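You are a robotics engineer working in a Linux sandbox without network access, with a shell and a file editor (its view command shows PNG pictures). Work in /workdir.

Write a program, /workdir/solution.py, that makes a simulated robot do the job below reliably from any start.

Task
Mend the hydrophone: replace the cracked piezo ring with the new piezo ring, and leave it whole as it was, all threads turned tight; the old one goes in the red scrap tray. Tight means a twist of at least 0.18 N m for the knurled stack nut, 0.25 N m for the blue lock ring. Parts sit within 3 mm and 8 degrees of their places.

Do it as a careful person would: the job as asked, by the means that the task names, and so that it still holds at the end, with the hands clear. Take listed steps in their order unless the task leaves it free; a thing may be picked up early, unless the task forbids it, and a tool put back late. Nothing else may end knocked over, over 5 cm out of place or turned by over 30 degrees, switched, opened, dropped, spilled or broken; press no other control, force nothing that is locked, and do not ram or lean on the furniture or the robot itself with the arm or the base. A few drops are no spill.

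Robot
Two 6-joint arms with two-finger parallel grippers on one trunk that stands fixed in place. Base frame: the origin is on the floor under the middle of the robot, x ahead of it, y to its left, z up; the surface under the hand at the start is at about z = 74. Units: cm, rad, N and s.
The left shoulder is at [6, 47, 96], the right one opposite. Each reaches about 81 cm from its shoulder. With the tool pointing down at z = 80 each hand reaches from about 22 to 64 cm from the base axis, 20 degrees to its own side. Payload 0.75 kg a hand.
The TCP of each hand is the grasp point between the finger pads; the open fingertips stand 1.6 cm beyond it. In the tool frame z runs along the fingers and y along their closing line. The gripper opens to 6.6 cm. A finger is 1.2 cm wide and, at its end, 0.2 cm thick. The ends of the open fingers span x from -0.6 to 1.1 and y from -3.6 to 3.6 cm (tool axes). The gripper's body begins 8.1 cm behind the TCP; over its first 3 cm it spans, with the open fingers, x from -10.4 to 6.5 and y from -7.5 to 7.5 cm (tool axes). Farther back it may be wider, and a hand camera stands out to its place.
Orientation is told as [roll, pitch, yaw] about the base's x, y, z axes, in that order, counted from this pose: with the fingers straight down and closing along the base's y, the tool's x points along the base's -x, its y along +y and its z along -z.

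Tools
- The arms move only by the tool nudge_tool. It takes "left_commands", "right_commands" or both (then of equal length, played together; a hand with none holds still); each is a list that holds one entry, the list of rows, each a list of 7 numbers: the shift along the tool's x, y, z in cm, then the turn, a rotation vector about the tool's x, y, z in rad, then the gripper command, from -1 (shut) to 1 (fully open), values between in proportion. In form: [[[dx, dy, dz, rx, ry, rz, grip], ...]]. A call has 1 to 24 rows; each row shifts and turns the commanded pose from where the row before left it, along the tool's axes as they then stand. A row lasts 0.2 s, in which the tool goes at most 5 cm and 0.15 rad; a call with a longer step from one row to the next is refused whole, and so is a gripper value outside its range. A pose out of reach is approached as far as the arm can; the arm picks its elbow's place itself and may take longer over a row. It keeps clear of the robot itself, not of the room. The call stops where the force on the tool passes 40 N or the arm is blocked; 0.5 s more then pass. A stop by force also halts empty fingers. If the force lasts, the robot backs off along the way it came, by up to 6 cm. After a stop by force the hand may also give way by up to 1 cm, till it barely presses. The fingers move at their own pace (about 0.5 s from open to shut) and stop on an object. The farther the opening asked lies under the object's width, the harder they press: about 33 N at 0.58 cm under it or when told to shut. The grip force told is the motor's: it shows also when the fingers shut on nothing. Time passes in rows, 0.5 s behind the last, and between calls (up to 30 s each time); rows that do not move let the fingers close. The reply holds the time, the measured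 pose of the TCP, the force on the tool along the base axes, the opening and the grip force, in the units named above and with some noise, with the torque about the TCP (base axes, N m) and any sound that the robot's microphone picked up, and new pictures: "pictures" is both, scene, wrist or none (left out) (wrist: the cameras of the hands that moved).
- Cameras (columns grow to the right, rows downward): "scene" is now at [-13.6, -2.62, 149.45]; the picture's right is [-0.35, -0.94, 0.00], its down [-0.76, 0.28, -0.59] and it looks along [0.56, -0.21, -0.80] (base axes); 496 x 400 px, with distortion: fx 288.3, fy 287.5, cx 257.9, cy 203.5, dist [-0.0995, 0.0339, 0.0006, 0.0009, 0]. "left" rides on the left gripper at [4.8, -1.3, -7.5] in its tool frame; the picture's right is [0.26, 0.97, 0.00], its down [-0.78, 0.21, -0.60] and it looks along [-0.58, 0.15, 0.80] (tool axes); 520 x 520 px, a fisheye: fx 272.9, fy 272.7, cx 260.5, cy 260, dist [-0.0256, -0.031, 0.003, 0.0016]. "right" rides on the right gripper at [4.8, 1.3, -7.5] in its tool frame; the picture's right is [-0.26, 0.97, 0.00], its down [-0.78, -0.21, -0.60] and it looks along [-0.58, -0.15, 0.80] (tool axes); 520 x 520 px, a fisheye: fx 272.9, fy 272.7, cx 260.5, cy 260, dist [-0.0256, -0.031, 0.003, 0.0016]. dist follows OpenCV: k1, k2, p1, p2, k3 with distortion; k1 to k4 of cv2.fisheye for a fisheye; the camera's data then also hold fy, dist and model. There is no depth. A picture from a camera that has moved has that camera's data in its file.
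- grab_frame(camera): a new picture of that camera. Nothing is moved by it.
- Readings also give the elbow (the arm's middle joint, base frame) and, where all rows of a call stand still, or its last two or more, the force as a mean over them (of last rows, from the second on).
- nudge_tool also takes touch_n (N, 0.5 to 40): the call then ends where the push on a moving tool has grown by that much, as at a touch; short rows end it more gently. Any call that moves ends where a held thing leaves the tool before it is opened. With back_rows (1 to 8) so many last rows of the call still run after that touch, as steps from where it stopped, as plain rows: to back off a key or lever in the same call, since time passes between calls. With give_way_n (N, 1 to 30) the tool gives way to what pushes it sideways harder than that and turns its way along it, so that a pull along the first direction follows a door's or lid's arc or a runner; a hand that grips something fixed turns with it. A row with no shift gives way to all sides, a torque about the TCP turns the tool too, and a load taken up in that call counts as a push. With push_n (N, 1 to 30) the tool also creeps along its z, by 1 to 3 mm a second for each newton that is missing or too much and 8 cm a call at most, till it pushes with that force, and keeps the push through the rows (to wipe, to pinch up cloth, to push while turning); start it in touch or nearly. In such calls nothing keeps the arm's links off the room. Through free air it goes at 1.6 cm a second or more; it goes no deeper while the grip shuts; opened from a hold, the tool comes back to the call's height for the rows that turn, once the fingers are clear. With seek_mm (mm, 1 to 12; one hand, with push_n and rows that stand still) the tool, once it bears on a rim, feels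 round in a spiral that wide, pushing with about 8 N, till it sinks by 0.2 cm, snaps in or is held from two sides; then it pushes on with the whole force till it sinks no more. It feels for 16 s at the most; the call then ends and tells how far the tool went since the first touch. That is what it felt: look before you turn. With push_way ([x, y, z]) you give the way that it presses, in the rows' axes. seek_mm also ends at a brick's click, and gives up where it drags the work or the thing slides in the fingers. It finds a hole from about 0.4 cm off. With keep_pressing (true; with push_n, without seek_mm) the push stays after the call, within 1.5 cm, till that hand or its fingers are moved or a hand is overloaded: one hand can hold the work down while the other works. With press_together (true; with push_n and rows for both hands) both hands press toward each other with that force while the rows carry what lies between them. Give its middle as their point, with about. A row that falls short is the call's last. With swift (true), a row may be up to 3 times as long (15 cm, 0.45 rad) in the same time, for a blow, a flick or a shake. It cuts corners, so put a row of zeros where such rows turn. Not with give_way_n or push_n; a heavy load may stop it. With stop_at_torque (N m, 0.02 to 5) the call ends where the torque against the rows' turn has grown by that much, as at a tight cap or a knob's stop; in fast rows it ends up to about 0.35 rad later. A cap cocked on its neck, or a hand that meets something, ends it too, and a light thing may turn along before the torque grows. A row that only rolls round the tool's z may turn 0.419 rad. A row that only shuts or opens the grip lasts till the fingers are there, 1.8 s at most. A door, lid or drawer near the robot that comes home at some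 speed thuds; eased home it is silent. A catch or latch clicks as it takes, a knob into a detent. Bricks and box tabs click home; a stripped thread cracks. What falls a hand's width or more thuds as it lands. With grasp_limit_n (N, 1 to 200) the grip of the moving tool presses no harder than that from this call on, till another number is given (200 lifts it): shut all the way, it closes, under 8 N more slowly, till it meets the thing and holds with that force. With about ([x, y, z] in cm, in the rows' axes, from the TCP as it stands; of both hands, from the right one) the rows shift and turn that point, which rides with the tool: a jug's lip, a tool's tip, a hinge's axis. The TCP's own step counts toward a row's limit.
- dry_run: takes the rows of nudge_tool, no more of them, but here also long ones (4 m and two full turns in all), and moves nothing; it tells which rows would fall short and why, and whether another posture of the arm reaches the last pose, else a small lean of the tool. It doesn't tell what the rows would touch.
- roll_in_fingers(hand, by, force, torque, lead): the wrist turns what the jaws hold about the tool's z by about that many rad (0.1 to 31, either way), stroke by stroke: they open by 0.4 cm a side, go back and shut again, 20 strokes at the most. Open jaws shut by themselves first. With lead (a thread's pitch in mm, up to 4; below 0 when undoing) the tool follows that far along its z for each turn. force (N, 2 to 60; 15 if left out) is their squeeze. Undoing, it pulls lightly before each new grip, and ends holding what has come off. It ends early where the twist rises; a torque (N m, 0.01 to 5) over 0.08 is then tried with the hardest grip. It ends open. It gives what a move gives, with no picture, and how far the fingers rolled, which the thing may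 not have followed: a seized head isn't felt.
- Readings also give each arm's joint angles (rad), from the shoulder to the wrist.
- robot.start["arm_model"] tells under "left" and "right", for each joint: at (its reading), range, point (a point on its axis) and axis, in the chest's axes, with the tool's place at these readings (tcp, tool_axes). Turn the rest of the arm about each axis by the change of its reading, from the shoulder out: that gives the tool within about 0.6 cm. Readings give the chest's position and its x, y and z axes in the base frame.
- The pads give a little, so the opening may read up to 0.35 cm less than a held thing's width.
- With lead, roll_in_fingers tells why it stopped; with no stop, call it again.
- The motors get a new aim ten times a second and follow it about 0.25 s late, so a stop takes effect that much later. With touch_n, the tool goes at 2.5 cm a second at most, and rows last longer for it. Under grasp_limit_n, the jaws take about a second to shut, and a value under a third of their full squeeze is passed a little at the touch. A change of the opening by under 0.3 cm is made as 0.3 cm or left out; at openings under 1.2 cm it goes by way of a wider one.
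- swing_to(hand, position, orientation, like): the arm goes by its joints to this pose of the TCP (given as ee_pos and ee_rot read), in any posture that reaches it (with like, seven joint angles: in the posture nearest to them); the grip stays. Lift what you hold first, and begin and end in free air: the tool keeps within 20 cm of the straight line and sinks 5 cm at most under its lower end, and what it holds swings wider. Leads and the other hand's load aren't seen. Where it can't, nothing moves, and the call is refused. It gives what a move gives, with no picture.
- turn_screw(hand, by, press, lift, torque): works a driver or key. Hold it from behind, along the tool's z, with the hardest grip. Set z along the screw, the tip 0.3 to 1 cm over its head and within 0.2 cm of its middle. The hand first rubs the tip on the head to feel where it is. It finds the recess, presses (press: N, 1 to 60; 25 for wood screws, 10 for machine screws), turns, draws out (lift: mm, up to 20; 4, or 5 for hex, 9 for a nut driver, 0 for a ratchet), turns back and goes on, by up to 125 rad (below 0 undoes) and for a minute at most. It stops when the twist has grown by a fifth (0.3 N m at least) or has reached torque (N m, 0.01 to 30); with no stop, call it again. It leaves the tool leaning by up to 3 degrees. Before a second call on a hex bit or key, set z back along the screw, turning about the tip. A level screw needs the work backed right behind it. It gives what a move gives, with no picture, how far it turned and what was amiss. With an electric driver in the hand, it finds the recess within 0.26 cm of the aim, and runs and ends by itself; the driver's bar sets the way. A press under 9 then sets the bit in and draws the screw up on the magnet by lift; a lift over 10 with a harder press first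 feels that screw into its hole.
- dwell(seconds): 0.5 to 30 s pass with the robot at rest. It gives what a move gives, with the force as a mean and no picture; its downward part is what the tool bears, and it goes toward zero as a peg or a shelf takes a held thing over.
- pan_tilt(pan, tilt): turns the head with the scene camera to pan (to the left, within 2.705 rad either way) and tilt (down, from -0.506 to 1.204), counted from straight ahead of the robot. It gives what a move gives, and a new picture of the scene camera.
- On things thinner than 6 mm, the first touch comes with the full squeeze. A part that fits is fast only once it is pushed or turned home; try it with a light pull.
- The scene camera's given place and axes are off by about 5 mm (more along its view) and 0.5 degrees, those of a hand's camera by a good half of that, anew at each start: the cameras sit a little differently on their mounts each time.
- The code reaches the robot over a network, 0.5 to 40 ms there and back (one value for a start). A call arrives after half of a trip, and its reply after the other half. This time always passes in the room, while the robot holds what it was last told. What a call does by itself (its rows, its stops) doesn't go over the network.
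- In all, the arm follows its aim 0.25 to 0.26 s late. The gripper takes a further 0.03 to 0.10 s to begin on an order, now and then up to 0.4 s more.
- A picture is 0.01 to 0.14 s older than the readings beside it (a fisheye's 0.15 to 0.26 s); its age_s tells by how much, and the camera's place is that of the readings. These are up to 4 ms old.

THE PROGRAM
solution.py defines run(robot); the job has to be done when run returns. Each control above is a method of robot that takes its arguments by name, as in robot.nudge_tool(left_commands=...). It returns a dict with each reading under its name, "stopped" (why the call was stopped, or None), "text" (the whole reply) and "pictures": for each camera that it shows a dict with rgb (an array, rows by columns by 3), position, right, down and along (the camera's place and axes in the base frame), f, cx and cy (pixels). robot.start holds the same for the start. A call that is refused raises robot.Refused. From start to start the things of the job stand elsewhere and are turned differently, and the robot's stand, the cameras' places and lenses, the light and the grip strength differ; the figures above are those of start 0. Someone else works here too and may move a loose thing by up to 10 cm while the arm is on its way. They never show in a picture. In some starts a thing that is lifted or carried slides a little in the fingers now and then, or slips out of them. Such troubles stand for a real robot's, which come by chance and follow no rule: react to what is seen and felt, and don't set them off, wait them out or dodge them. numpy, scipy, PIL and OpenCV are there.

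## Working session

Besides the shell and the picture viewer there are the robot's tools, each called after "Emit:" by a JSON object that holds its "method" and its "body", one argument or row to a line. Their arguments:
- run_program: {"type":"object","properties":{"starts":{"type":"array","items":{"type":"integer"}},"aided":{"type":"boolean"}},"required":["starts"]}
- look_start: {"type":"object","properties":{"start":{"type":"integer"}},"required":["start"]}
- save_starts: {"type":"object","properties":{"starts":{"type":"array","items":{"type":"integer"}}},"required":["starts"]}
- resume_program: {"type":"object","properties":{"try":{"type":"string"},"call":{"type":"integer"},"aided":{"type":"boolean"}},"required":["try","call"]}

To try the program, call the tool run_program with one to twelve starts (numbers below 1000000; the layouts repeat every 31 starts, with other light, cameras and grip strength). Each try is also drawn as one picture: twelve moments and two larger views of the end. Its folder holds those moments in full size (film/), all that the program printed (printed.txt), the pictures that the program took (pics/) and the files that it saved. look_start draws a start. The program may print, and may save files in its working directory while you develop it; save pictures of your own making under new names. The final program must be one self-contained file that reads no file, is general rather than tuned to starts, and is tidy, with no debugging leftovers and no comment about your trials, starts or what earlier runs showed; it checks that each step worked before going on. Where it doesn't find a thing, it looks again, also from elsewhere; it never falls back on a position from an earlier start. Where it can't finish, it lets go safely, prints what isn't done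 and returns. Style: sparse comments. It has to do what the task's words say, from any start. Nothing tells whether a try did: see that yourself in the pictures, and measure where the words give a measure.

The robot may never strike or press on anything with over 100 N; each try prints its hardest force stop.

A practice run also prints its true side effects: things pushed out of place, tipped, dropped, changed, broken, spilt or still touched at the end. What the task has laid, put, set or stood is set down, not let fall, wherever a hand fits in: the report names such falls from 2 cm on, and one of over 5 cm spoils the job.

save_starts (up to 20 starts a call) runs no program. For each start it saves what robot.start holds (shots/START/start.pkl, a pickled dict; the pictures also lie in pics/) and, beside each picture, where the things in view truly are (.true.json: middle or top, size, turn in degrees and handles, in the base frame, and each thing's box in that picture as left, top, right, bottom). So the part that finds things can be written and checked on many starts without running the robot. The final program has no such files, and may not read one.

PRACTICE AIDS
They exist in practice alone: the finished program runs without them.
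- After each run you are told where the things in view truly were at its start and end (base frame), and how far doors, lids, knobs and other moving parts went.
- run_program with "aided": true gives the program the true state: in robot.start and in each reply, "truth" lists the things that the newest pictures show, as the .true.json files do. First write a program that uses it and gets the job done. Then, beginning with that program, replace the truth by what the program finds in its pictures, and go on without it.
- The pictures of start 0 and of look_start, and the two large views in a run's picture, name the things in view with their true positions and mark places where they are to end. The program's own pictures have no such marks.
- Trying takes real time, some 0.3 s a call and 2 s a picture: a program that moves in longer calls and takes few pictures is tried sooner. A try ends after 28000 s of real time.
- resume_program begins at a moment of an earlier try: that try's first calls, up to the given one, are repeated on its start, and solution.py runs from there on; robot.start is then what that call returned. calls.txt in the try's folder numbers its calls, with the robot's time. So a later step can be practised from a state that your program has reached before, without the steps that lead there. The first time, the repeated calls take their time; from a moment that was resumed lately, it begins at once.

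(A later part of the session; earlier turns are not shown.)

```bash
cd /workdir; ls; wc -l src/*; cat src/a_geom* src/b_view* src/c_shape* src/d_arm*
```

```text
dev
old
pics
runs
shots
solution.py
src
start0
  120 src/a_geom.py
  107 src/b_view.py
  157 src/c_shape.py
  252 src/d_arm.py
   98 src/e_find.py
   68 src/f_calib.py
   62 src/g_room.py
  108 src/h_plan.py
   51 src/i_part.py
  263 src/j_job.py
  370 src/k_job.py
   92 src/l_job.py
  224 src/m_job.py
  116 src/n_main.py
 2088 total
"""Replace the cracked piezo ring of the hydrophone. Lengths in cm, angles in rad."""
from collections import namedtuple
from copy import copy
from functools import partial
from itertools import product

import cv2
import numpy as np
from scipy.ndimage import maximum_filter
from scipy.optimize import least_squares
from scipy.spatial.transform import Rotation

TABLE = 74.0
PAD = np.array([0.37, 0, 1.6])  # from the TCP to the middle of the fingertips: the point that all poses refer to
UP = np.array([0., 0., 1.])
DOWN = np.diag([-1., 1., -1.])
norm = np.linalg.norm
rad = np.radians
TURN = 2 * np.pi


class Trouble(Exception):
    """A step could not be finished."""


class Dropped(Trouble):
    """What the hand held has left it."""


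def unit(v):
    return v / norm(v, axis=-1, keepdims=True)


def wrap(a):
    return (a + np.pi) % (2 * np.pi) - np.pi


def rotation(v):
    return cv2.Rodrigues(np.asarray(v, float))[0]


def rotvec(R):
    return Rotation.from_matrix(R).as_rotvec()


def heading(a):
    return np.array([np.cos(a), np.sin(a), 0.])


def bearing(v):
    return np.arctan2(v[1], v[0])


def at(xy, z):
    return np.array([xy[0], xy[1], z], float)


def gap(a, b):
    return np.hypot(a[0] - b[0], a[1] - b[1])


def tool(yaw, lean=0.):
    """Fingers down, leaning forward along yaw; the camera trails and the bracket leads."""
    return rotation(yaw * UP) @ rotation([0, -lean, 0]) @ DOWN


def flipped(yaw, lean):
    """As tool(), rolled by half a turn: the camera is on top."""
    return tool(yaw, lean) @ np.diag([-1., -1., 1.])


def upright(axis):
    """The least rotation that takes the vertical to axis."""
    return rotation(np.cross(UP, axis) / np.sinc(np.arccos(np.clip(axis[2], -1, 1)) / np.pi))


class Kinematics:
    def __init__(self, start, side):
        model = start['arm_model'][side]
        self.used = [i for i, a in enumerate(model['axis']) if norm(a) > 0.5]
        axes, origin = np.array(start['chest axes'], float).T, np.array(start['chest position'], float)
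        self.zero = np.array(model['at'])[self.used]
        self.range = np.array(model['range'])[self.used]
        self.points = np.array(model['point'])[self.used] @ axes.T + origin
        self.axes = unit(np.array(model['axis'])[self.used] @ axes.T)
        self.frame = Rotation.from_matrix(axes @ np.array(model['tool_axes']).T).as_matrix()
        self.pad = axes @ np.array(model['tcp']) + origin + self.frame @ PAD
        self.shoulder = self.points[1]

    def forward(self, q, jacobian=False):
        R, t, axes, points = np.eye(3), np.zeros(3), [], []
        for axis, point, angle in zip(self.axes, self.points, q - self.zero):
            axes.append(R @ axis)
            points.append(R @ point + t)
            Q = rotation(axis * angle)
            t, R = R @ (point - Q @ point) + t, R @ Q
        p = R @ self.pad + t
        if not jacobian:
            return p, R @ self.frame
        axes = np.array(axes)
        return p, R @ self.frame, np.vstack([np.cross(axes, p - np.array(points)).T, axes.T])

    def inverse(self, p, R, q):
        """Joints for a pose near q, and the error that is left."""
        weight = np.array([1, 1, 1, 30, 30, 30.])
        q = np.array(q, float)
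        for _ in range(40):
            p0, R0, J = self.forward(q, True)
            e = np.r_[p - p0, rotvec(R @ R0.T)] * weight
            if norm(e) < 1e-3:
                break
            J = J * weight[:, None]
            step = np.linalg.solve(J.T @ J + 0.05 * np.eye(6), J.T @ e)
            q = q + step * min(1, 0.3 / np.abs(step).max())
        return q, norm(e)

    def room(self, q):
        return min((q - self.range[:, 0]).min(), (self.range[:, 1] - q).min())


# A finger's corners, and the lines along which it stands out against what lies behind it, for a shut gripper.
FINGER_HULL = np.array([(1.05, 0, 1.6), (-0.1, 0, 1.6), (1.05, 0.25, 1.6), (2.6, 0, -4.4), (2.6, 1.8, -4.4),
                        (-1.5, 0, -6.5), (-1.5, 2.5, -6.5), (3.5, 0.1, -5.2), (3.5, 3.5, -5.2), (3.0, 0.1, -6.8),
                        (3.0, 3.5, -6.8)]) - PAD
FINGER_LINES = np.array([[(0.925, 0.33, 1.37), (1.533, 1.61, -1.62)], [(0.15, 0, 1.6), (0.635, 0, 1.6)],
                         [(-1.41, 0.36, -2.08), (-0.17, 0.02, 1.37)]]) - PAD


class View:
    """A picture with its lens and its pose in the base frame."""

    def __init__(self, picture):
        self.rgb = picture['rgb']
        self.image = cv2.GaussianBlur(self.rgb.astype(np.float32), (0, 0), 0.7)
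        self.p = np.array(picture['position'], float)
        axes = np.array([picture['right'], picture['down'], picture['along']], float).T
        self.R = Rotation.from_matrix(axes).as_matrix()
        self.f = np.array([picture['f'], picture.get('fy', picture['f'])])
        self.c = np.array([picture['cx'], picture['cy']])
        self.k = np.array(picture['dist'], float)
        self.fisheye = picture.get('model') == 'fisheye'
        self.hand = None

    def pixels(self, X):
        k = self.k
        if self.fisheye:
            r = np.hypot(X[..., 0], X[..., 1]) + 1e-12
            t = np.arctan2(r, X[..., 2])
            s = np.minimum(t * t, 1.5)
            d = t * (1 + s * (k[0] + s * (k[1] + s * (k[2] + s * k[3]))))
            return X[..., :2] * (d / r)[..., None] * self.f + self.c
        depth = np.maximum(X[..., 2], 1e-3)
        x, y = X[..., 0] / depth, X[..., 1] / depth
        s = np.minimum(x * x + y * y, 2.)
        g = 1 + s * (k[0] + s * (k[1] + s * k[4]))
        return np.stack([x * g + 2 * k[2] * x * y + k[3] * (s + 2 * x * x),
                         y * g + k[2] * (s + 2 * y * y) + 2 * k[3] * x * y], -1) * self.f + self.c

    def project(self, X):
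        return self.pixels((np.asarray(X, float) - self.p) @ self.R)

    def sample(self, image, uv):
        uv = np.asarray(uv, np.float32)
        flat = uv.reshape(-1, 2)
        n = len(flat)
        flat = np.vstack([flat, np.zeros((-n % 256 + 256, 2), np.float32)]).reshape(-1, 256, 2)
        out = cv2.remap(image, flat, None, cv2.INTER_LINEAR, borderMode=cv2.BORDER_REPLICATE)
        return out.reshape(-1, *image.shape[2:])[:n].reshape(*uv.shape[:-1], *image.shape[2:])

    def sees(self, X, margin=0.12):
        """Which points lie in the picture and clear of the camera's own fingers."""
        uv = self.project(X)
        size = np.array(self.rgb.shape[1::-1])
        seen = ((uv > 3) & (uv < size - 4)).all(-1)
        if self.fisheye:
            seen &= norm(uv - self.c, axis=-1) < 0.52 * size[0]
        if self.hand is None:
            return seen
        p, R, width = self.hand
        eye, local = (self.p - p) @ R, (X - p) @ R
        for side in (-1, 1):
            corners = np.array([[x + margin * sx, side * (width / 2 + y + margin * sy), z + margin]
                                for x, y, z in FINGER_HULL for sx in (-1, 1) for sy in (-1, 1)])
            mask = np.zeros(self.rgb.shape[:2], np.uint8)
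            cv2.fillConvexPoly(mask, cv2.convexHull(self.project(corners @ R.T + p).astype(np.int32)), 1)
            beyond = np.maximum(side * local[..., 1], side * eye[1]) > width / 2 - margin
            seen &= ~(beyond & (self.sample(mask, uv) > 0))
        return seen

    def normals(self, X, tangents):
        uv = self.project(X)
        t = unit(self.project(X + 0.01 * tangents) - uv)
        return uv, np.stack([t[:, 1], -t[:, 0]], -1)

    def edges(self, uv, normal, reach, colour=None):
        """Offset and strength of the best edge along each normal; colour asks for one kind of step."""
        t = np.arange(-reach - 1, reach + 1.01, 0.5)
        line = uv[:, None] + t[None, :, None] * normal[:, None]
        along = np.stack([-normal[:, 1], normal[:, 0]], -1)[:, None]
        profile = sum(self.sample(self.image, line + s * along) for s in (-1, 0, 1)) / 3
        step = profile[:, 2:] - profile[:, :-2]
        g = norm(step, axis=-1) if colour is None else step @ colour
        t = t[2:-2]
        a, b, c = g[:, :-2], g[:, 1:-1], g[:, 2:]
        merit = np.where((b >= a) & (b >= c) & (b > 0), np.sqrt(np.abs(b)) / (1 + (t / reach) ** 2), 0)
        i, k = np.arange(len(uv)), merit.argmax(1)
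        a, b, c = a[i, k], b[i, k], c[i, k]
        fine = np.clip(0.5 * (a - c) / np.minimum(a - 2 * b + c, -1e-6), -1, 1)
        return t[k] + 0.5 * fine, np.where(merit[i, k] > 0, b, 0)

    def rays(self, uv):
        m = (np.asarray(uv, float) - self.c) / self.f
        X = np.concatenate([m, np.ones_like(m[..., :1])], -1)
        if self.fisheye:
            d = np.hypot(m[..., 0], m[..., 1]) + 1e-12
            t = d
            for _ in range(10):
                t = np.minimum(d / np.polyval([*self.k[::-1], 1], np.minimum(t * t, 1.5)), 1.5)
            X[..., :2] *= (np.tan(t) / d)[..., None]
        else:
            for _ in range(10):
                X[..., :2] += m - (self.pixels(X) - self.c) / self.f
        return unit(X) @ self.R.T

    def on_level(self, uv, z):
        ray = self.rays(uv)
        return self.p + ray * ((z - self.p[2]) / np.minimum(ray[..., 2], -1e-3))[..., None]


# A turned shape, heights from its foot: solids (radius, bore, bottom, top), rims (radius, height) and
# sides (radius, bottom, top).
Shape = namedtuple('Shape', 'solids rims sides top')
Fit = namedtuple('Fit', 'foot axis score')


def unhidden(shape, points, eye):
    """Which points the shape does not hide from the eye, all in the shape's own frame."""
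    seen, ray = np.ones(len(points), bool), eye - points
    rise = np.where(np.abs(ray[:, 2]) < 1e-6, 1e-6, ray[:, 2])
    nearest = -(points[:, :2] * ray[:, :2]).sum(1) / ((ray[:, :2] ** 2).sum(1) + 1e-9)
    for r, bore, z0, z1 in shape.solids:
        ends = (np.array([[z0 + 0.02], [z1 - 0.02]]) - points[:, 2]) / rise
        enter, leave = np.maximum(ends.min(0), 0), np.minimum(ends.max(0), 1)
        first, closest, last = (norm(points[:, :2] + s[:, None] * ray[:, :2], axis=1)
                                for s in (enter, np.clip(nearest, enter, leave), leave))
        seen &= (leave <= enter) | (closest > r - 0.01) | (np.maximum(first, last) < bore)
    return seen


def outline(shape, foot, axis, view):
    """Points and tangents of the edges that the view can see, in the shape's own frame."""
    Q = upright(axis)
    eye = (view.p - foot) @ Q
    points, tangents = [], []
    for r, z in shape.rims:
        a = np.linspace(0, 2 * np.pi, int(14 + 18 * r), endpoint=False)
        points.append(np.c_[r * np.cos(a), r * np.sin(a), np.full(len(a), z)])
        tangents.append(np.c_[-np.sin(a), np.cos(a), 0 * a])
    for r, z0, z1 in shape.sides:
        if gap(eye, (0, 0)) > 1.1 * r:
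            z = np.linspace(z0, z1, int(4 + 3 * (z1 - z0)))[1:-1]
            for s in (-1, 1):
                a = bearing(eye) + s * np.arccos(r / gap(eye, (0, 0)))
                points.append(r * heading(a) + z[:, None] * UP)
                tangents.append(np.tile(s * UP, (len(z), 1)))
    points, tangents = np.vstack(points), np.vstack(tangents)
    seen = view.sees(points @ Q.T + foot) & unhidden(shape, points, eye)
    return points[seen], tangents[seen]


def edge_scorer(view, blur):
    """A function that tells how well sets of points lie on edges of the right direction."""
    smooth = cv2.GaussianBlur(view.image, (0, 0), blur)
    gx, gy = cv2.Sobel(smooth, cv2.CV_32F, 1, 0, scale=0.125), cv2.Sobel(smooth, cv2.CV_32F, 0, 1, scale=0.125)
    tensor = np.dstack([(gx * gx).sum(2), (gx * gy).sum(2), (gy * gy).sum(2)])

    def score(points, normal):
        J, (nx, ny) = view.sample(tensor, view.project(points)), normal.T
        across = np.maximum(J[..., 0] * nx * nx + 2 * J[..., 1] * nx * ny + J[..., 2] * ny * ny, 0)
        total = J[..., 0] + J[..., 2] + 1e-6
        return ((across / total) ** 8 * np.sqrt(total) / (np.sqrt(total) + 12 / blur)).mean(-1)
    return score


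def search(view, shape, foot, axis, side, rise, tilt, count=10):
    """The likeliest poses on a grid: shifted by up to side and rise, then tilted about the top."""
    own, tangents = outline(shape, foot, axis, view)
    high = np.flatnonzero(own[:, 2] > (shape.top - 2 if tilt else -1))
    if len(high) < 12:
        return []
    points, top = own @ upright(axis).T, foot + shape.top * axis
    normal = view.normals(points + foot, tangents @ upright(axis).T)[1]
    pixel = norm(top - view.p) / view.f[0]
    step = max(1.2 * pixel, side / 36)
    span = np.arange(-np.ceil(side / step), np.ceil(side / step) + 1) * step
    ray = (top - view.p) / max(view.p[2] - top[2], 0.3 * norm(top - view.p))
    depths = np.linspace(-rise, rise, 1 + 2 * int(np.ceil(rise / 0.4)))
    shifts = np.stack(np.meshgrid(span, span, [0.], indexing='ij'), -1) + depths[:, None] * ray
    high, score = high[::1 + len(high) // 70], edge_scorer(view, 0.5 * step / pixel)
    merit = np.array([score(points[high] + foot + row[..., None, :], normal[high]) for row in shifts])
    merit -= 0.02 * (norm(shifts[..., :2], axis=-1) / side) ** 2
    peaks = merit == maximum_filter(merit, 3)
    span = np.linspace(-tilt, tilt, 1 + 2 * int(tilt / 0.015))
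    axes = unit(axis + np.array([[x, y, 0] for x in span for y in span]))
    leaning = np.array([(own - shape.top * UP) @ upright(axis).T for axis in axes])
    poses = []
    for shift in shifts[peaks][np.argsort(-merit[peaks])[:count]]:
        axis = axes[np.argmax(score(leaning + top + shift, normal))]
        poses.append((top + shift - shape.top * axis, axis))
    return poses


def refine(view, shape, foot, axis, spread, tilt):
    """Pull a pose onto the edges; spread (x, y, z) and tilt say how far it may be off."""
    middle = foot + shape.top * axis
    sigma = np.r_[spread, tilt, tilt] + 1e-5
    x, score = np.zeros(5), 0.

    def pose(x):
        a = unit(axis + [x[3], x[4], 0])
        return middle + x[:3] - shape.top * a, a

    for reach in (2, 2, 1.5, 1.5):
        f, a = pose(x)
        points, tangents = outline(shape, f, a, view)
        if len(points) < 12:
            return Fit(f, a, 0.)
        Q = upright(a)
        uv, normal = view.normals(points @ Q.T + f, tangents @ Q.T)
        offset, strength = view.edges(uv, normal, reach)
        moved = [pose(x + d) for d in 1e-4 * np.eye(5)]
        J = np.array([((view.project(points @ upright(a).T + f) - uv) * normal).sum(1) for f, a in moved]).T / 1e-4
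        step = np.zeros(5)
        for _ in range(5):
            w = strength ** 2 / (strength ** 2 + 60) / (1 + ((J @ step - offset) / (0.3 * reach)) ** 2)
            step = np.linalg.solve(J.T * w @ J + np.diag(sigma ** -2), J.T @ (w * offset) - x / sigma ** 2)
        x = x + step
        score = np.mean(np.exp(-((J @ step - offset) / 0.7) ** 2) * strength ** 2 / (strength ** 2 + 20))
    in_sight = len(points) / sum(14 + 18 * r for r, _ in shape.rims)
    return Fit(*pose(x), score * min(1, in_sight / 0.3))


def locate(view, shape, foot, side, rise=0.4, tilt=0.):
    """The best fit of a shape that stands about upright near foot, or None. Hops shake it off neighbouring edges."""
    def best(poses):
        fits = [refine(view, shape, *pose, [0.5, 0.5, 0.1 + rise / 2], 0.02 + tilt / 2) for pose in poses]
        return max(fits, key=lambda fit: fit.score, default=Fit(foot, UP, 0.))

    fit = best(search(view, shape, foot, UP, side, rise, tilt))
    for _ in range(4):
        ray = fit.foot + shape.top * fit.axis - view.p
        hops = [0.011 * norm(ray) * heading(a) + s * min(0.05 * norm(ray), rise) * unit(ray)
                for a in np.arange(6) * np.pi / 3 for s in (-1, 0, 1)]
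        other = best([(fit.foot + hop, fit.axis) for hop in hops])
        if other.score < fit.score + 0.01:
            break
        fit = other
    return fit if fit.score > 0.35 else None


def stands_out(view, shape, fit):
    """True if a shape on its side differs in colour from what is round it, as a mere edge or corner does not."""
    along, across = (shape.top / 2 + 1.2) * fit.axis, (shape.solids[0][0] + 0.7) * np.cross(UP, fit.axis)
    points = fit.foot + shape.top / 2 * fit.axis + np.mgrid[-1:2, -1:2].reshape(2, -1).T @ np.array([along, across])
    colour = np.log(view.sample(view.image, view.project(points)) + 10)
    return view.sees(points).all() and np.sort(norm(colour - colour[4], axis=1))[2] > 0.15


def locate_toppled(view, shape, place, side):
    """The best fit of a shape that lies on its side near a place, or None."""
    middle, fits = at(place, TABLE + shape.solids[0][0]), []
    for axis in map(heading, np.arange(24) * TURN / 24):
        poses = search(view, shape, middle - shape.top / 2 * axis, axis, side, 0., 0., 2)
        fits += [refine(view, shape, *pose, [0.5, 0.5, 0.2], 0.15) for pose in poses]
    fit = max(fits, key=lambda fit: fit.score, default=None)
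    return fit if fit and fit.score > 0.5 and stands_out(view, shape, fit) else None


def standing(view, shape, fit, level, doubt=1.):
    """The foot of a fitted shape, slid along the line of sight to a known level unless that is further than doubt."""
    top = fit.foot + shape.top * fit.axis
    if abs(fit.foot[2] - level) < doubt:
        top = view.on_level(view.project(top), level + shape.top)
    return top - shape.top * UP


# How far each joint's command has to lead before friction lets the joint go.
PLAY = np.array([6.0, 14.0, 7.5, 1.6, 1.6, 5.0]) * 1e-3
SAG = np.array([0, -0.006, 0, 0, 0, 0])
SOFTNESS = np.array([0, 3.8, 4.4, 0, 0, 0]) * 1e-5  # rad per N cm
PACE = np.array([0.14, 0.14, 0.14, 0.2, 0.2, 0.35])
OPENING = 6.6
WRIST = 21.


class Link:
    """The robot, and its newest readings."""

    def __init__(self, robot):
        self.robot, self.reply = robot, robot.start

    def call(self, name, **arguments):
        try:
            reply = getattr(self.robot, name)(**arguments)
        except self.robot.Refused as refusal:
            raise Trouble(f'{name} was refused: {refusal}') from None
        if 'left_ee_pos' in reply:
            self.reply = reply
        return reply


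class Arm:
    """One arm. Joints q are the motors' readings plus the offsets found by calibration."""

    def __init__(self, link, side):
        self.link, self.side = link, side
        self.kin = Kinematics(link.robot.start, side)
        self.offset = np.zeros(6)
        self.opening = self.told = OPENING
        self.least_width = -1.
        self.solved = (None, None)
        self.command, self.bias = self.read_pose(), np.zeros(3)
        self.sights, self.mount_score = [], 0.
        view = View(link.robot.start['pictures'][side])
        p, R = self.read_pose()
        self.eye, self.gaze = self.mount = (view.p - p) @ R, R.T @ view.R

    def reading(self, name):
        return self.link.reply[f'{self.side}_{name}']

    def read_pose(self):
        R = Rotation.from_euler('xyz', self.reading('ee_rot')).as_matrix() @ DOWN
        return self.reading('ee_pos') + R @ PAD, R

    @property
    def motors(self):
        """The joint readings are coarse; the tool's reading refines them."""
        if self.solved[0] != self.link.reply['t']:
            coarse = np.array(self.reading('joint angles'))[self.kin.used]
            self.solved = self.link.reply['t'], self.kin.inverse(*self.read_pose(), coarse)[0]
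        return self.solved[1]

    @property
    def q(self):
        return self.motors + self.offset

    @property
    def p(self):
        return self.kin.forward(self.q)[0]

    @property
    def R(self):
        return self.kin.forward(self.q)[1]

    @property
    def width(self):
        return self.reading('grip_width')

    @property
    def push(self):
        return self.reading('wrist_force')[2]

    @property
    def twist(self):
        return self.reading('ft_torque')[2]

    def facing(self, p):
        return bearing(p - self.kin.shoulder)

    def solve(self, p, R, near=None, room=0.06):
        """Joints for a pose, or None. Without near, the usual elbow-up posture with the wrist bent down."""
        if near is None:
            near = np.array([self.facing(p - WRIST * R[:, 2]) * self.kin.axes[0][2], 0.5, 1.3, 0, 1.2, 0])
            for _ in range(2):
                near[5] += rotvec(self.kin.forward(near)[1].T @ R)[2]
            q, miss = self.kin.inverse(p, R, near)
            q[5] = wrap(q[5])
            miss += q[4] < 0.25
        else:
            q, miss = self.kin.inverse(p, R, near)
        return q if miss < 0.02 and self.kin.room(q - self.offset) > room else None

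    def reaches(self, p, R, *levels):
        """True if the pose, also at these other levels, leaves all joints some room and the elbow bent."""
        if gap(p - WRIST * R[:, 2], self.kin.shoulder) > 64:
            return False
        return all(q is not None and q[2] > 0.45 for q in (self.solve(at(p, z), R, room=0.12) for z in (p[2], *levels)))

    def line(self, p, R, step, start=None):
        """Joints along the straight way to a pose."""
        q = self.q if start is None else start
        p0, R0 = self.kin.forward(q)
        turn, way = rotvec(R0.T @ R), []
        for s in np.linspace(0, 1, 2 + int(max(norm(p - p0) / step, norm(turn) / 0.12)))[1:]:
            q = self.solve(p0 + s * (p - p0), R0 @ rotation(s * turn), q, room=0.01)
            if q is None:
                raise Trouble(f'the {self.side} hand cannot reach {np.round(p, 1)}')
            way.append(q)
        return way

    def ascent(self, level):
        """Joints straight up to a level, or up and a little back where the arm is stretched."""
        for back in range(8):
            p = at(self.p, level) - back * heading(self.facing(self.p))
            q = self.solve(p, self.R, self.q, room=0.01)
            if q is not None and q[2] > 0.3:
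                break
        return self.line(p, self.R, 3.)

    def sweep(self, p, R, start, haste):
        """Joints on the way to a pose in free air: the tool goes straight and turns as the joints do."""
        q = self.solve(p, R)
        if q is None:
            raise Trouble(f'the {self.side} hand cannot reach {np.round(p, 1)}')
        p0, way = self.kin.forward(start)[0], []
        for s in np.linspace(0, 1, 2 + int(max(norm(p - p0) / 4, np.abs((q - start) / PACE).max()) / haste))[1:]:
            between = start + s * (q - start)
            straight = self.solve(p0 + s * (p - p0), self.kin.forward(between)[1], between)
            way.append(between if straight is None else straight)
        return way

    def send(self, aims=(), may_stop=False, **options):
        """Command motor angles in turn; a plain number among them is an opening for the jaws."""
        if self.opening != self.told or not len(aims):
            aims = [self.opening, *aims]
        rows = []
        for aim in aims:
            p0, R0 = self.command
            if np.isscalar(aim):
                self.opening = self.told = aim
            else:
                p, R = self.kin.forward(aim + SAG)
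                self.command = p + self.bias, R
            p, R = self.command
            shift, turn = (p - R @ PAD - p0 + R0 @ PAD) @ R0, rotvec(R0.T @ R)
            n = 1 + int(max(norm(shift) / 4.9, norm(turn) / (0.44 if options.get('swift') else 0.148)))
            grip = float(np.clip(2 * self.opening / OPENING - 1, -1, 1))
            rows += [[*(shift @ rotation(turn * i / n) / n).tolist(), *(turn / n).tolist(), grip] for i in range(n)]
        for chunk in np.array_split(rows, 1 + (len(rows) - 1) // 24):
            reply = self.link.call('nudge_tool', **{f'{self.side}_commands': [chunk.tolist()]}, **options)
            if reply['stopped']:
                self.command, self.bias = self.read_pose(), np.zeros(3)
                break
        if self.width < self.least_width:
            self.least_width = -1.
            raise Dropped(f'the {self.side} hand lost its load at {np.round(self.p, 1)}')
        if reply['stopped'] and not may_stop:
            raise Trouble(f'the {self.side} hand was stopped at {np.round(self.p, 1)}: {reply["stopped"]}')
        return reply

    def follow(self, way, exact=False, **options):
        """Take the joints along a way, leading each by its play; an exact move ends in the middle of the play."""
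        rest, lead, aims = self.motors, np.zeros(6), []
        for q in way:
            if np.isscalar(q):
                aims.append(q)
                continue
            moves = np.abs(q - self.offset - rest) > 0.2 * PLAY
            lead = np.where(moves, np.sign(q - self.offset - rest), lead)
            if exact and not aims:
                aims.append(rest + 0.8 * lead * PLAY)
            rest = np.where(moves, q - self.offset, rest)
            aims.append(rest + lead * PLAY)
        return self.send([*aims, aims[-1], *[rest + 0.3 * lead * PLAY] * exact], **options)

    def shift(self, p, R=None, step=3., **options):
        return self.follow(self.line(p, self.R if R is None else R, step), **options)

    def settle(self, p, R, within=0.1, step=1., tries=5):
        """Move till the readings agree with a pose; true if they do. Only then is what the misses taught kept."""
        bias = self.bias
        for tried in range(tries + 1):
            if norm((self.p - p) / within) < 1 and norm(rotvec(self.R.T @ R)) < 0.04:
                return True
            if tried < tries:
                self.follow(self.line(p, R, step), exact=True)
                miss = np.clip(p - self.p, -0.6, 0.6)
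                self.bias = self.bias + np.where(np.abs(miss) > 0.25, 0.7, 0.35) * miss
        if norm(self.p - p) > 0.25:
            self.bias = bias
        return False

    def orbit(self, p, yaw, by, step, rise=0., start=None):
        """Joints that turn the upright tool about the vertical through p."""
        q, way = self.q if start is None else start, []
        for s in np.linspace(0, 1, 2 + int(abs(by) / step))[1:]:
            q = self.solve(p + s * rise * UP, tool(yaw + s * by), q, room=0.01)
            if q is None:
                raise Trouble(f'the {self.side} wrist cannot turn that far')
            way.append(q)
        return way

    def pressing(self, way, force):
        """A way along a surface, with the joints strained so that the tool bears straight down on it."""
        return [q - force * SOFTNESS * self.kin.forward(q, True)[2][2] for q in way]

    def go(self, p, R, level, haste=1.):
        """Up to a level, across and down again, unless the hand is as good as there."""
        way = [self.q]
        if gap(self.p, p) > 4 or norm(rotvec(self.R.T @ R)) > 0.3:
            if self.p[2] < level - 0.7:
                way += self.ascent(level)
                way += way[-1:]
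            way += self.sweep(at(p, max(level, p[2])), R, way[-1], haste)
        if norm(self.kin.forward(way[-1])[0] - p) > 0.8:
            way += way[1:][-1:] + self.line(p, R, 3., way[-1])
        if way[1:]:
            self.follow(way[1:], swift=True)
        if norm(self.p - p) > 2.5:
            raise Trouble(f'the {self.side} arm got no further than {np.round(self.p, 1)}')

    def open(self, opening=OPENING):
        self.opening, self.least_width = opening, -1.
        self.send()

    def grip(self, force, low, high):
        """Shut the jaws; true if they stop between these widths."""
        self.opening = 0.
        self.send(grasp_limit_n=force)
        held = low <= self.width <= high
        self.least_width = low - 0.3 if held else -1.
        return held

    def relax(self):
        """Take the strain off whatever the hand touches."""
        self.send([self.motors])

    def look(self):
        view = View(self.send(pictures='wrist')['pictures'][self.side])
        view.motors, view.width = self.motors, self.width
        return self.posed(view)

    def posed(self, view):
        p, R = self.kin.forward(view.motors + self.offset)
        view.p, view.R, view.hand = p + R @ self.eye, R @ self.gaze, (p, R, view.width)
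        return view
```

```bash
cd /workdir; cat src/e_find* src/f_calib* src/g_room*
```

```text
WHOLE = Shape([(2.6, 0, 0, 4.2), (2.83, 0, 4.2, 5.6), (2.1, 0, 5.6, 10.7), (1.75, 0, 10.7, 11.5),
               (2.117, 1.9, 10.7, 12.6)],
              [(2.117, 12.6), (1.898, 12.6), (1.75, 11.5), (2.83, 5.6), (2.83, 4.2)],
              [(2.117, 10.7, 12.6), (2.83, 4.2, 5.6)], 12.6)
GLAND_LEVEL = 2.1
TRAY_HALF, TRAY_FLOOR, TRAY_HEIGHT = (5.5, 4.25), 0.4, 2.4
CELL = 0.25
BENCH = np.stack(np.mgrid[20:78:CELL, -56:46:CELL], -1)
Mat = namedtuple('Mat', 'front right left')
Tray = namedtuple('Tray', 'middle angle')


def from_above(view, z):
    """Log colours of the bench as the view shows it at a level, and the cells that it does see."""
    X = np.dstack([BENCH, np.full(BENCH.shape[:2], z)])
    return np.log(view.sample(view.image, view.project(X)) + 10), view.sees(X)


def mat_mask(colour, seen):
    r, g, b = np.moveaxis(colour, -1, 0)
    middle = seen & (b - r > 0.15) & (np.abs(BENCH - (42, -8)) < (12, 18)).all(-1)
    return (b - r > 0.3 * np.median(np.r_[(b - r)[middle], 0.5])) & (b - g > -0.02)


def find_mat(view):
    mask = mat_mask(*from_above(view, TABLE))
    x, y = BENCH[:, 0, 0], BENCH[0, :, 1]
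    across = cv2.medianBlur((mask[(x > 31) & (x < 54)].mean(0) > 0.2).astype(np.uint8)[None], 13)[0]
    right, left = y[(across == 0) & (y < -8)].max(initial=y[0]), y[(across == 0) & (y > -8)].min(initial=y[-1])
    along = mask[:, (y > right) & (y < left)].mean(1)
    return Mat(x[(along < 0.4) & (x < 36)].max(initial=x[0]), right, left) if left - right > 30 else None


def over_mat(mat, xy, margin):
    return (xy[..., 0] > mat.front + margin) & (xy[..., 1] > mat.right + margin) & (xy[..., 1] < mat.left - margin)


def largest_patch(mask, bridge):
    """Cells of the largest patch, with gaps of up to bridge closed."""
    joined = cv2.dilate(mask.astype(np.uint8), np.ones((int(bridge / CELL) | 1,) * 2, np.uint8))
    labels = cv2.connectedComponents(joined)[1] * mask
    return BENCH[labels == 1 + np.bincount(labels.ravel(), minlength=2)[1:].argmax()]


def find_cage(view, mat):
    """The hydrophone's foot, roughly, from the yellow of its cage."""
    colour, seen = from_above(view, TABLE + 10)
    r, g, b = np.moveaxis(colour, -1, 0)
    hue = (r - g > -0.12) & (r + b - 2 * g < -0.1) & (b < cv2.blur(b, (49, 49)) - 0.3)
    yellow = (g - b) * (hue & seen & over_mat(mat, BENCH, -3) & (BENCH[..., 0] < 64))
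    cells = largest_patch(yellow > max(0.15, np.sort(yellow, None)[-60] / 3), 1.3)
    return at(cells.mean(0), TABLE) if len(cells) * CELL ** 2 > 3 else None


def find_tray(view, mat):
    colour, seen = from_above(view, TABLE + TRAY_HEIGHT / 2)
    r, g, b = np.moveaxis(colour, -1, 0)
    cells = largest_patch(seen & over_mat(mat, BENCH, -3.5) & (r - g > 0.15) & (r + b - 2 * g > 0.2), 0.8)
    if len(cells) < 100:
        return None
    corners = cv2.boxPoints(cv2.minAreaRect(cells.astype(np.float32)))
    short, long = sorted(np.diff(corners[:3], axis=0), key=norm)
    return Tray(at(corners.mean(0), TABLE), bearing(long)) if 7.5 < norm(short) and 10 < norm(long) < 15 else None


def find_strays(view, mat, known, white, radius=2.4, beyond=0.):
    """Things within a radius that the known blocks do not account for, on or just beyond the mat, the plainest first."""
    colour, seen = from_above(view, TABLE + 0.8)
    on_mat, inner = mat_mask(colour, seen), cv2.blur(colour, (5, 5))
    steps = np.round(radius / CELL * np.array([heading(a)[:2] for a in np.arange(12) * np.pi / 6])).astype(int)
    around = np.array([np.roll(colour, s, (0, 1)) for s in steps])
    merit = np.sort(inner.min(-1) - around.min(-1) if white else norm(around - inner, axis=-1), 0)[1]
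    merit = cv2.GaussianBlur(np.maximum(merit, 0), (0, 0), 1.5)
    if beyond:
        seen &= over_mat(Mat(mat.front, mat.right - beyond, mat.left + beyond), BENCH, 0)
    else:
        seen &= over_mat(mat, BENCH, -3) & (np.sum([np.roll(on_mat, s, (0, 1)) for s in steps], 0) > 1)
    merit *= seen & (BENCH[..., 0] < 72)
    peaks = (merit > (0.06 if white else 0.15)) & (merit == cv2.dilate(merit, np.ones((13, 13), np.uint8)))
    places = [at(xy, TABLE) for xy in BENCH[peaks][np.argsort(-merit[peaks])]]
    return [p for p in places if clearance(np.linspace(p + 0.8 * UP, view.p, 120), 0, known) > 0.5]


def find_gland(views, foot):
    """The way that the black cable gland points, or None."""
    angles = np.arange(180) * np.pi / 90
    X = foot + GLAND_LEVEL * UP + np.array([[r * heading(a) for r in (3.3, 3.6, 3.9)] for a in angles])
    merit, count = np.zeros(180), np.zeros(180)
    for view in views:
        seen = (view.sees(X) & unhidden(WHOLE, (X - foot).reshape(-1, 3), view.p - foot).reshape(180, 3)).all(1)
        light = np.log(view.sample(view.image, view.project(X))[..., 2] + 10).mean(1)
        seen = seen & np.roll(seen, 8) & np.roll(seen, -8)
        merit += seen * (np.minimum(np.roll(light, 8), np.roll(light, -8)) - light)
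        count += seen
    merit = np.convolve(np.tile(merit / np.maximum(count, 1), 3), np.hanning(11) / 5, 'same')[180:360]
    return angles[merit.argmax()] if merit.max() > 0.25 else None


MOUNT_SPREAD = np.array([0.35, 0.35, 0.35, 0.006, 0.006, 0.006])
OFFSET_SPREAD = rad([3, 1, 1, 3, 2, 4])


def fit_mount(arm, views):
    """Find where the camera really sits from the outline of the fingers, which is the same in all views."""
    view = copy(views[0])
    view.image = np.mean([v.image for v in views], 0)
    points, tangents = [], []
    for side in (-1, 1):
        for (a, b), n in zip(FINGER_LINES, (10, 4, 10)):
            points.append((np.linspace(a, b, n) + [0, view.width / 2, 0]) * [1, side, 1])
            tangents.append(np.tile(unit(b - a) * [side, 1, side], (n, 1)))
    points, tangents = np.vstack(points), np.vstack(tangents)

    def seen(m):
        view.p, view.R = arm.mount[0] + m[:3], arm.mount[1] @ rotation(m[3:])
        return view.normals(points, tangents)

    normal = seen(np.zeros(6))[1]
    light = np.log(view.image.mean(2) + 15)
    shifts = np.mgrid[-16:17, -16:17, -8:9].reshape(3, -1).T * [0.08, 0.06, 0.14]
    uv = view.project(points - shifts[:, None])
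    contrast = np.tanh(3 * (view.sample(light, uv + 2 * normal) - view.sample(light, uv - 2 * normal))).mean(1)
    m = np.r_[shifts[np.argmax(contrast - 0.05 * (shifts ** 2).sum(1))], 0, 0, 0]
    uv, normal = seen(m)
    for reach in (3, 2, 2):
        offset, strength = view.edges(uv, normal, reach, np.ones(3) / 3)
        found, way = uv + offset[:, None] * normal, normal * (strength > 4)[:, None]
        fit = least_squares(lambda m: np.r_[((seen(m)[0] - found) * way).sum(1) / 0.4, m / MOUNT_SPREAD], m,
                            loss='soft_l1')
        m = fit.x
        uv, normal = seen(m)
    score = np.mean((np.abs(fit.fun[:-6]) < 1.5) & (strength > 4))
    if score > arm.mount_score:
        arm.eye, arm.gaze, arm.mount_score = view.p, view.R, score


def fit_joints(arm):
    """Joint offsets from arm.sights: groups of (motors, point in the camera's frame), each of the cage's top.

    The first joint's offset does not show in them; it is taken to leave the fingertips where they are read.
    """
    def facing(offset):
        return arm.facing(arm.kin.forward(arm.sights[0][0][0] + offset)[0])

    def tops(offset):
        for group in arm.sights:
            poses = [arm.kin.forward(motors + offset) for motors, _ in group]
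            points = np.array([point for _, point in group])
            seen = np.array([p + R @ (arm.eye + arm.gaze @ point) for (p, R), point in zip(poses, points)])
            rays = unit(np.array([R @ arm.gaze @ point for (_, R), point in zip(poses, points)]))
            yield seen, rays, norm(points, axis=1)

    def misfit(x):
        out = [x[:6] / OFFSET_SPREAD, [(facing(x[:6]) - facing(0)) / 0.01]]
        for (seen, rays, distance), xy in zip(tops(x[:6]), x[6:].reshape(-1, 2)):
            e = seen - at(xy, TABLE + WHOLE.top)
            out.append(((e - 0.75 * (e * rays).sum(1, keepdims=True) * rays) / (0.003 * distance[:, None])).ravel())
        return np.concatenate(out)

    x = np.r_[arm.offset, np.ravel([np.median(seen, 0)[:2] for seen, _, _ in tops(arm.offset)])]
    for loss in ('linear', 'cauchy'):
        x = least_squares(misfit, x, loss=loss, f_scale=2, x_scale=np.r_[OFFSET_SPREAD, np.ones(len(x) - 6)]).x
    arm.offset = x[:6]
    return at(x[-2:], TABLE), norm(misfit(x)[7:].reshape(-1, 3), axis=1)[-len(arm.sights[-1]):]


# The hand as balls (x, y, z, radius) in the tool's frame; a finger's y counts from its inner face.
FINGER_BALLS = np.array([(0.4, 0.1, 1.2, 0.55), (0.3, 0.3, 0.3, 0.85), (0.2, 0.6, -1, 1.35), (0.1, 1, -2.6, 1.9),
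                         (0.2, 1.5, -4.6, 2.4), (0.5, 1.6, -6.3, 2.6)])
BODY_BALLS = np.array([*[(0, y, -9.6, 2.2) for y in (-5.5, -2, 2, 5.5)], (4.4, 0, -8.6, 2.5), (-4.5, 0, -11, 2.6),
                       (-9.2, 0, -11.2, 2.7), (0, 0, -13, 4), (0, 0, -17, 4), (0, 0, -21, 4.5)])


def hand_balls(p, R, opening):
    finger = FINGER_BALLS + [0, opening / 2, 0, 0]
    balls = np.vstack([finger, finger * [1, -1, 1, 1], BODY_BALLS])
    return np.asarray(p)[..., None, :] + (balls[:, :3] - PAD) @ np.swapaxes(R, -1, -2), balls[:, 3]


# What is in the way is a list of upright blocks: x, y, half length, half width, angle, rounding, top.
def post(xy, radius, top):
    return [xy[0], xy[1], 0, 0, 0, radius, top]


def box(x0, x1, y0, y1, top):
    return [(x0 + x1) / 2, (y0 + y1) / 2, (x1 - x0) / 2, (y1 - y0) / 2, 0, 0, top]


def tray_block(tray):
    return [*tray.middle[:2], *TRAY_HALF, tray.angle, 0, TABLE + TRAY_HEIGHT]


def tray_walls(tray):
    (a, b), top = TRAY_HALF, TABLE + TRAY_HEIGHT
    return [[*(tray.middle + d * heading(tray.angle + turn))[:2], 0.15, length, tray.angle + turn, 0, top]
            for d, length, turn in ((a, b, 0), (b, a, np.pi / 2), (a, b, np.pi), (b, a, -np.pi / 2))]


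def body_blocks(foot, gland=None, stack=None):
    """The hydrophone: whole, or with what is left of its stack."""
    stub = post(foot, 4.2, TABLE + 2.9) if gland is None else post(foot + 3.3 * heading(gland), 0.9, TABLE + 2.9)
    if stack is None or stack and stack[-1].height > 2:
        return [stub, post(foot, 2.8, TABLE + 5.6), post(foot, 2.2, TABLE + WHOLE.top)]
    return [stub, post(foot, 2.6, TABLE + 4.8), post(foot, 1.5, TABLE + stack_top(stack)),
            post(foot, 0.4, TABLE + STUD_TOP)]


def hand_blocks(p, R, opening):
    return [post(c, r, c[2] + r) for c, r in zip(*hand_balls(p, R, opening))]


def surroundings(mat, back=55.):
    """The robot's stand, the kits on either side of the mat, and the leaflet that leans back behind it."""
    return [box(-20, 19.5, -70, 70, TABLE + 10), box(20, 80, mat.right - 40, mat.right - 4.5, TABLE + 5),
            box(20, 80, mat.left + 3, mat.left + 40, TABLE + 1.6), box(47, 80, mat.left + 5, mat.left + 40, TABLE + 11),
            *[box(max(back, 55) + 2 * i, 99, -70, 70, TABLE + 4 * i + 4) for i in range(7)]]


def clearance(centres, radii, blocks):
    """The least distance from a set of balls (the last axis but one) to the blocks."""
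    x, y, length, width, angle, rounding, top = np.array(blocks, float).T
    dx, dy, above = centres[..., :1] - x, centres[..., 1:2] - y, centres[..., 2:] - top
    u = np.abs(dx * np.cos(angle) + dy * np.sin(angle)) - length
    v = np.abs(dy * np.cos(angle) - dx * np.sin(angle)) - width
    side = np.hypot(np.maximum(u, 0), np.maximum(v, 0)) - rounding
    return (np.where(above > 0, np.hypot(np.maximum(side, 0), above), side).min(-1) - radii).min(-1)
```

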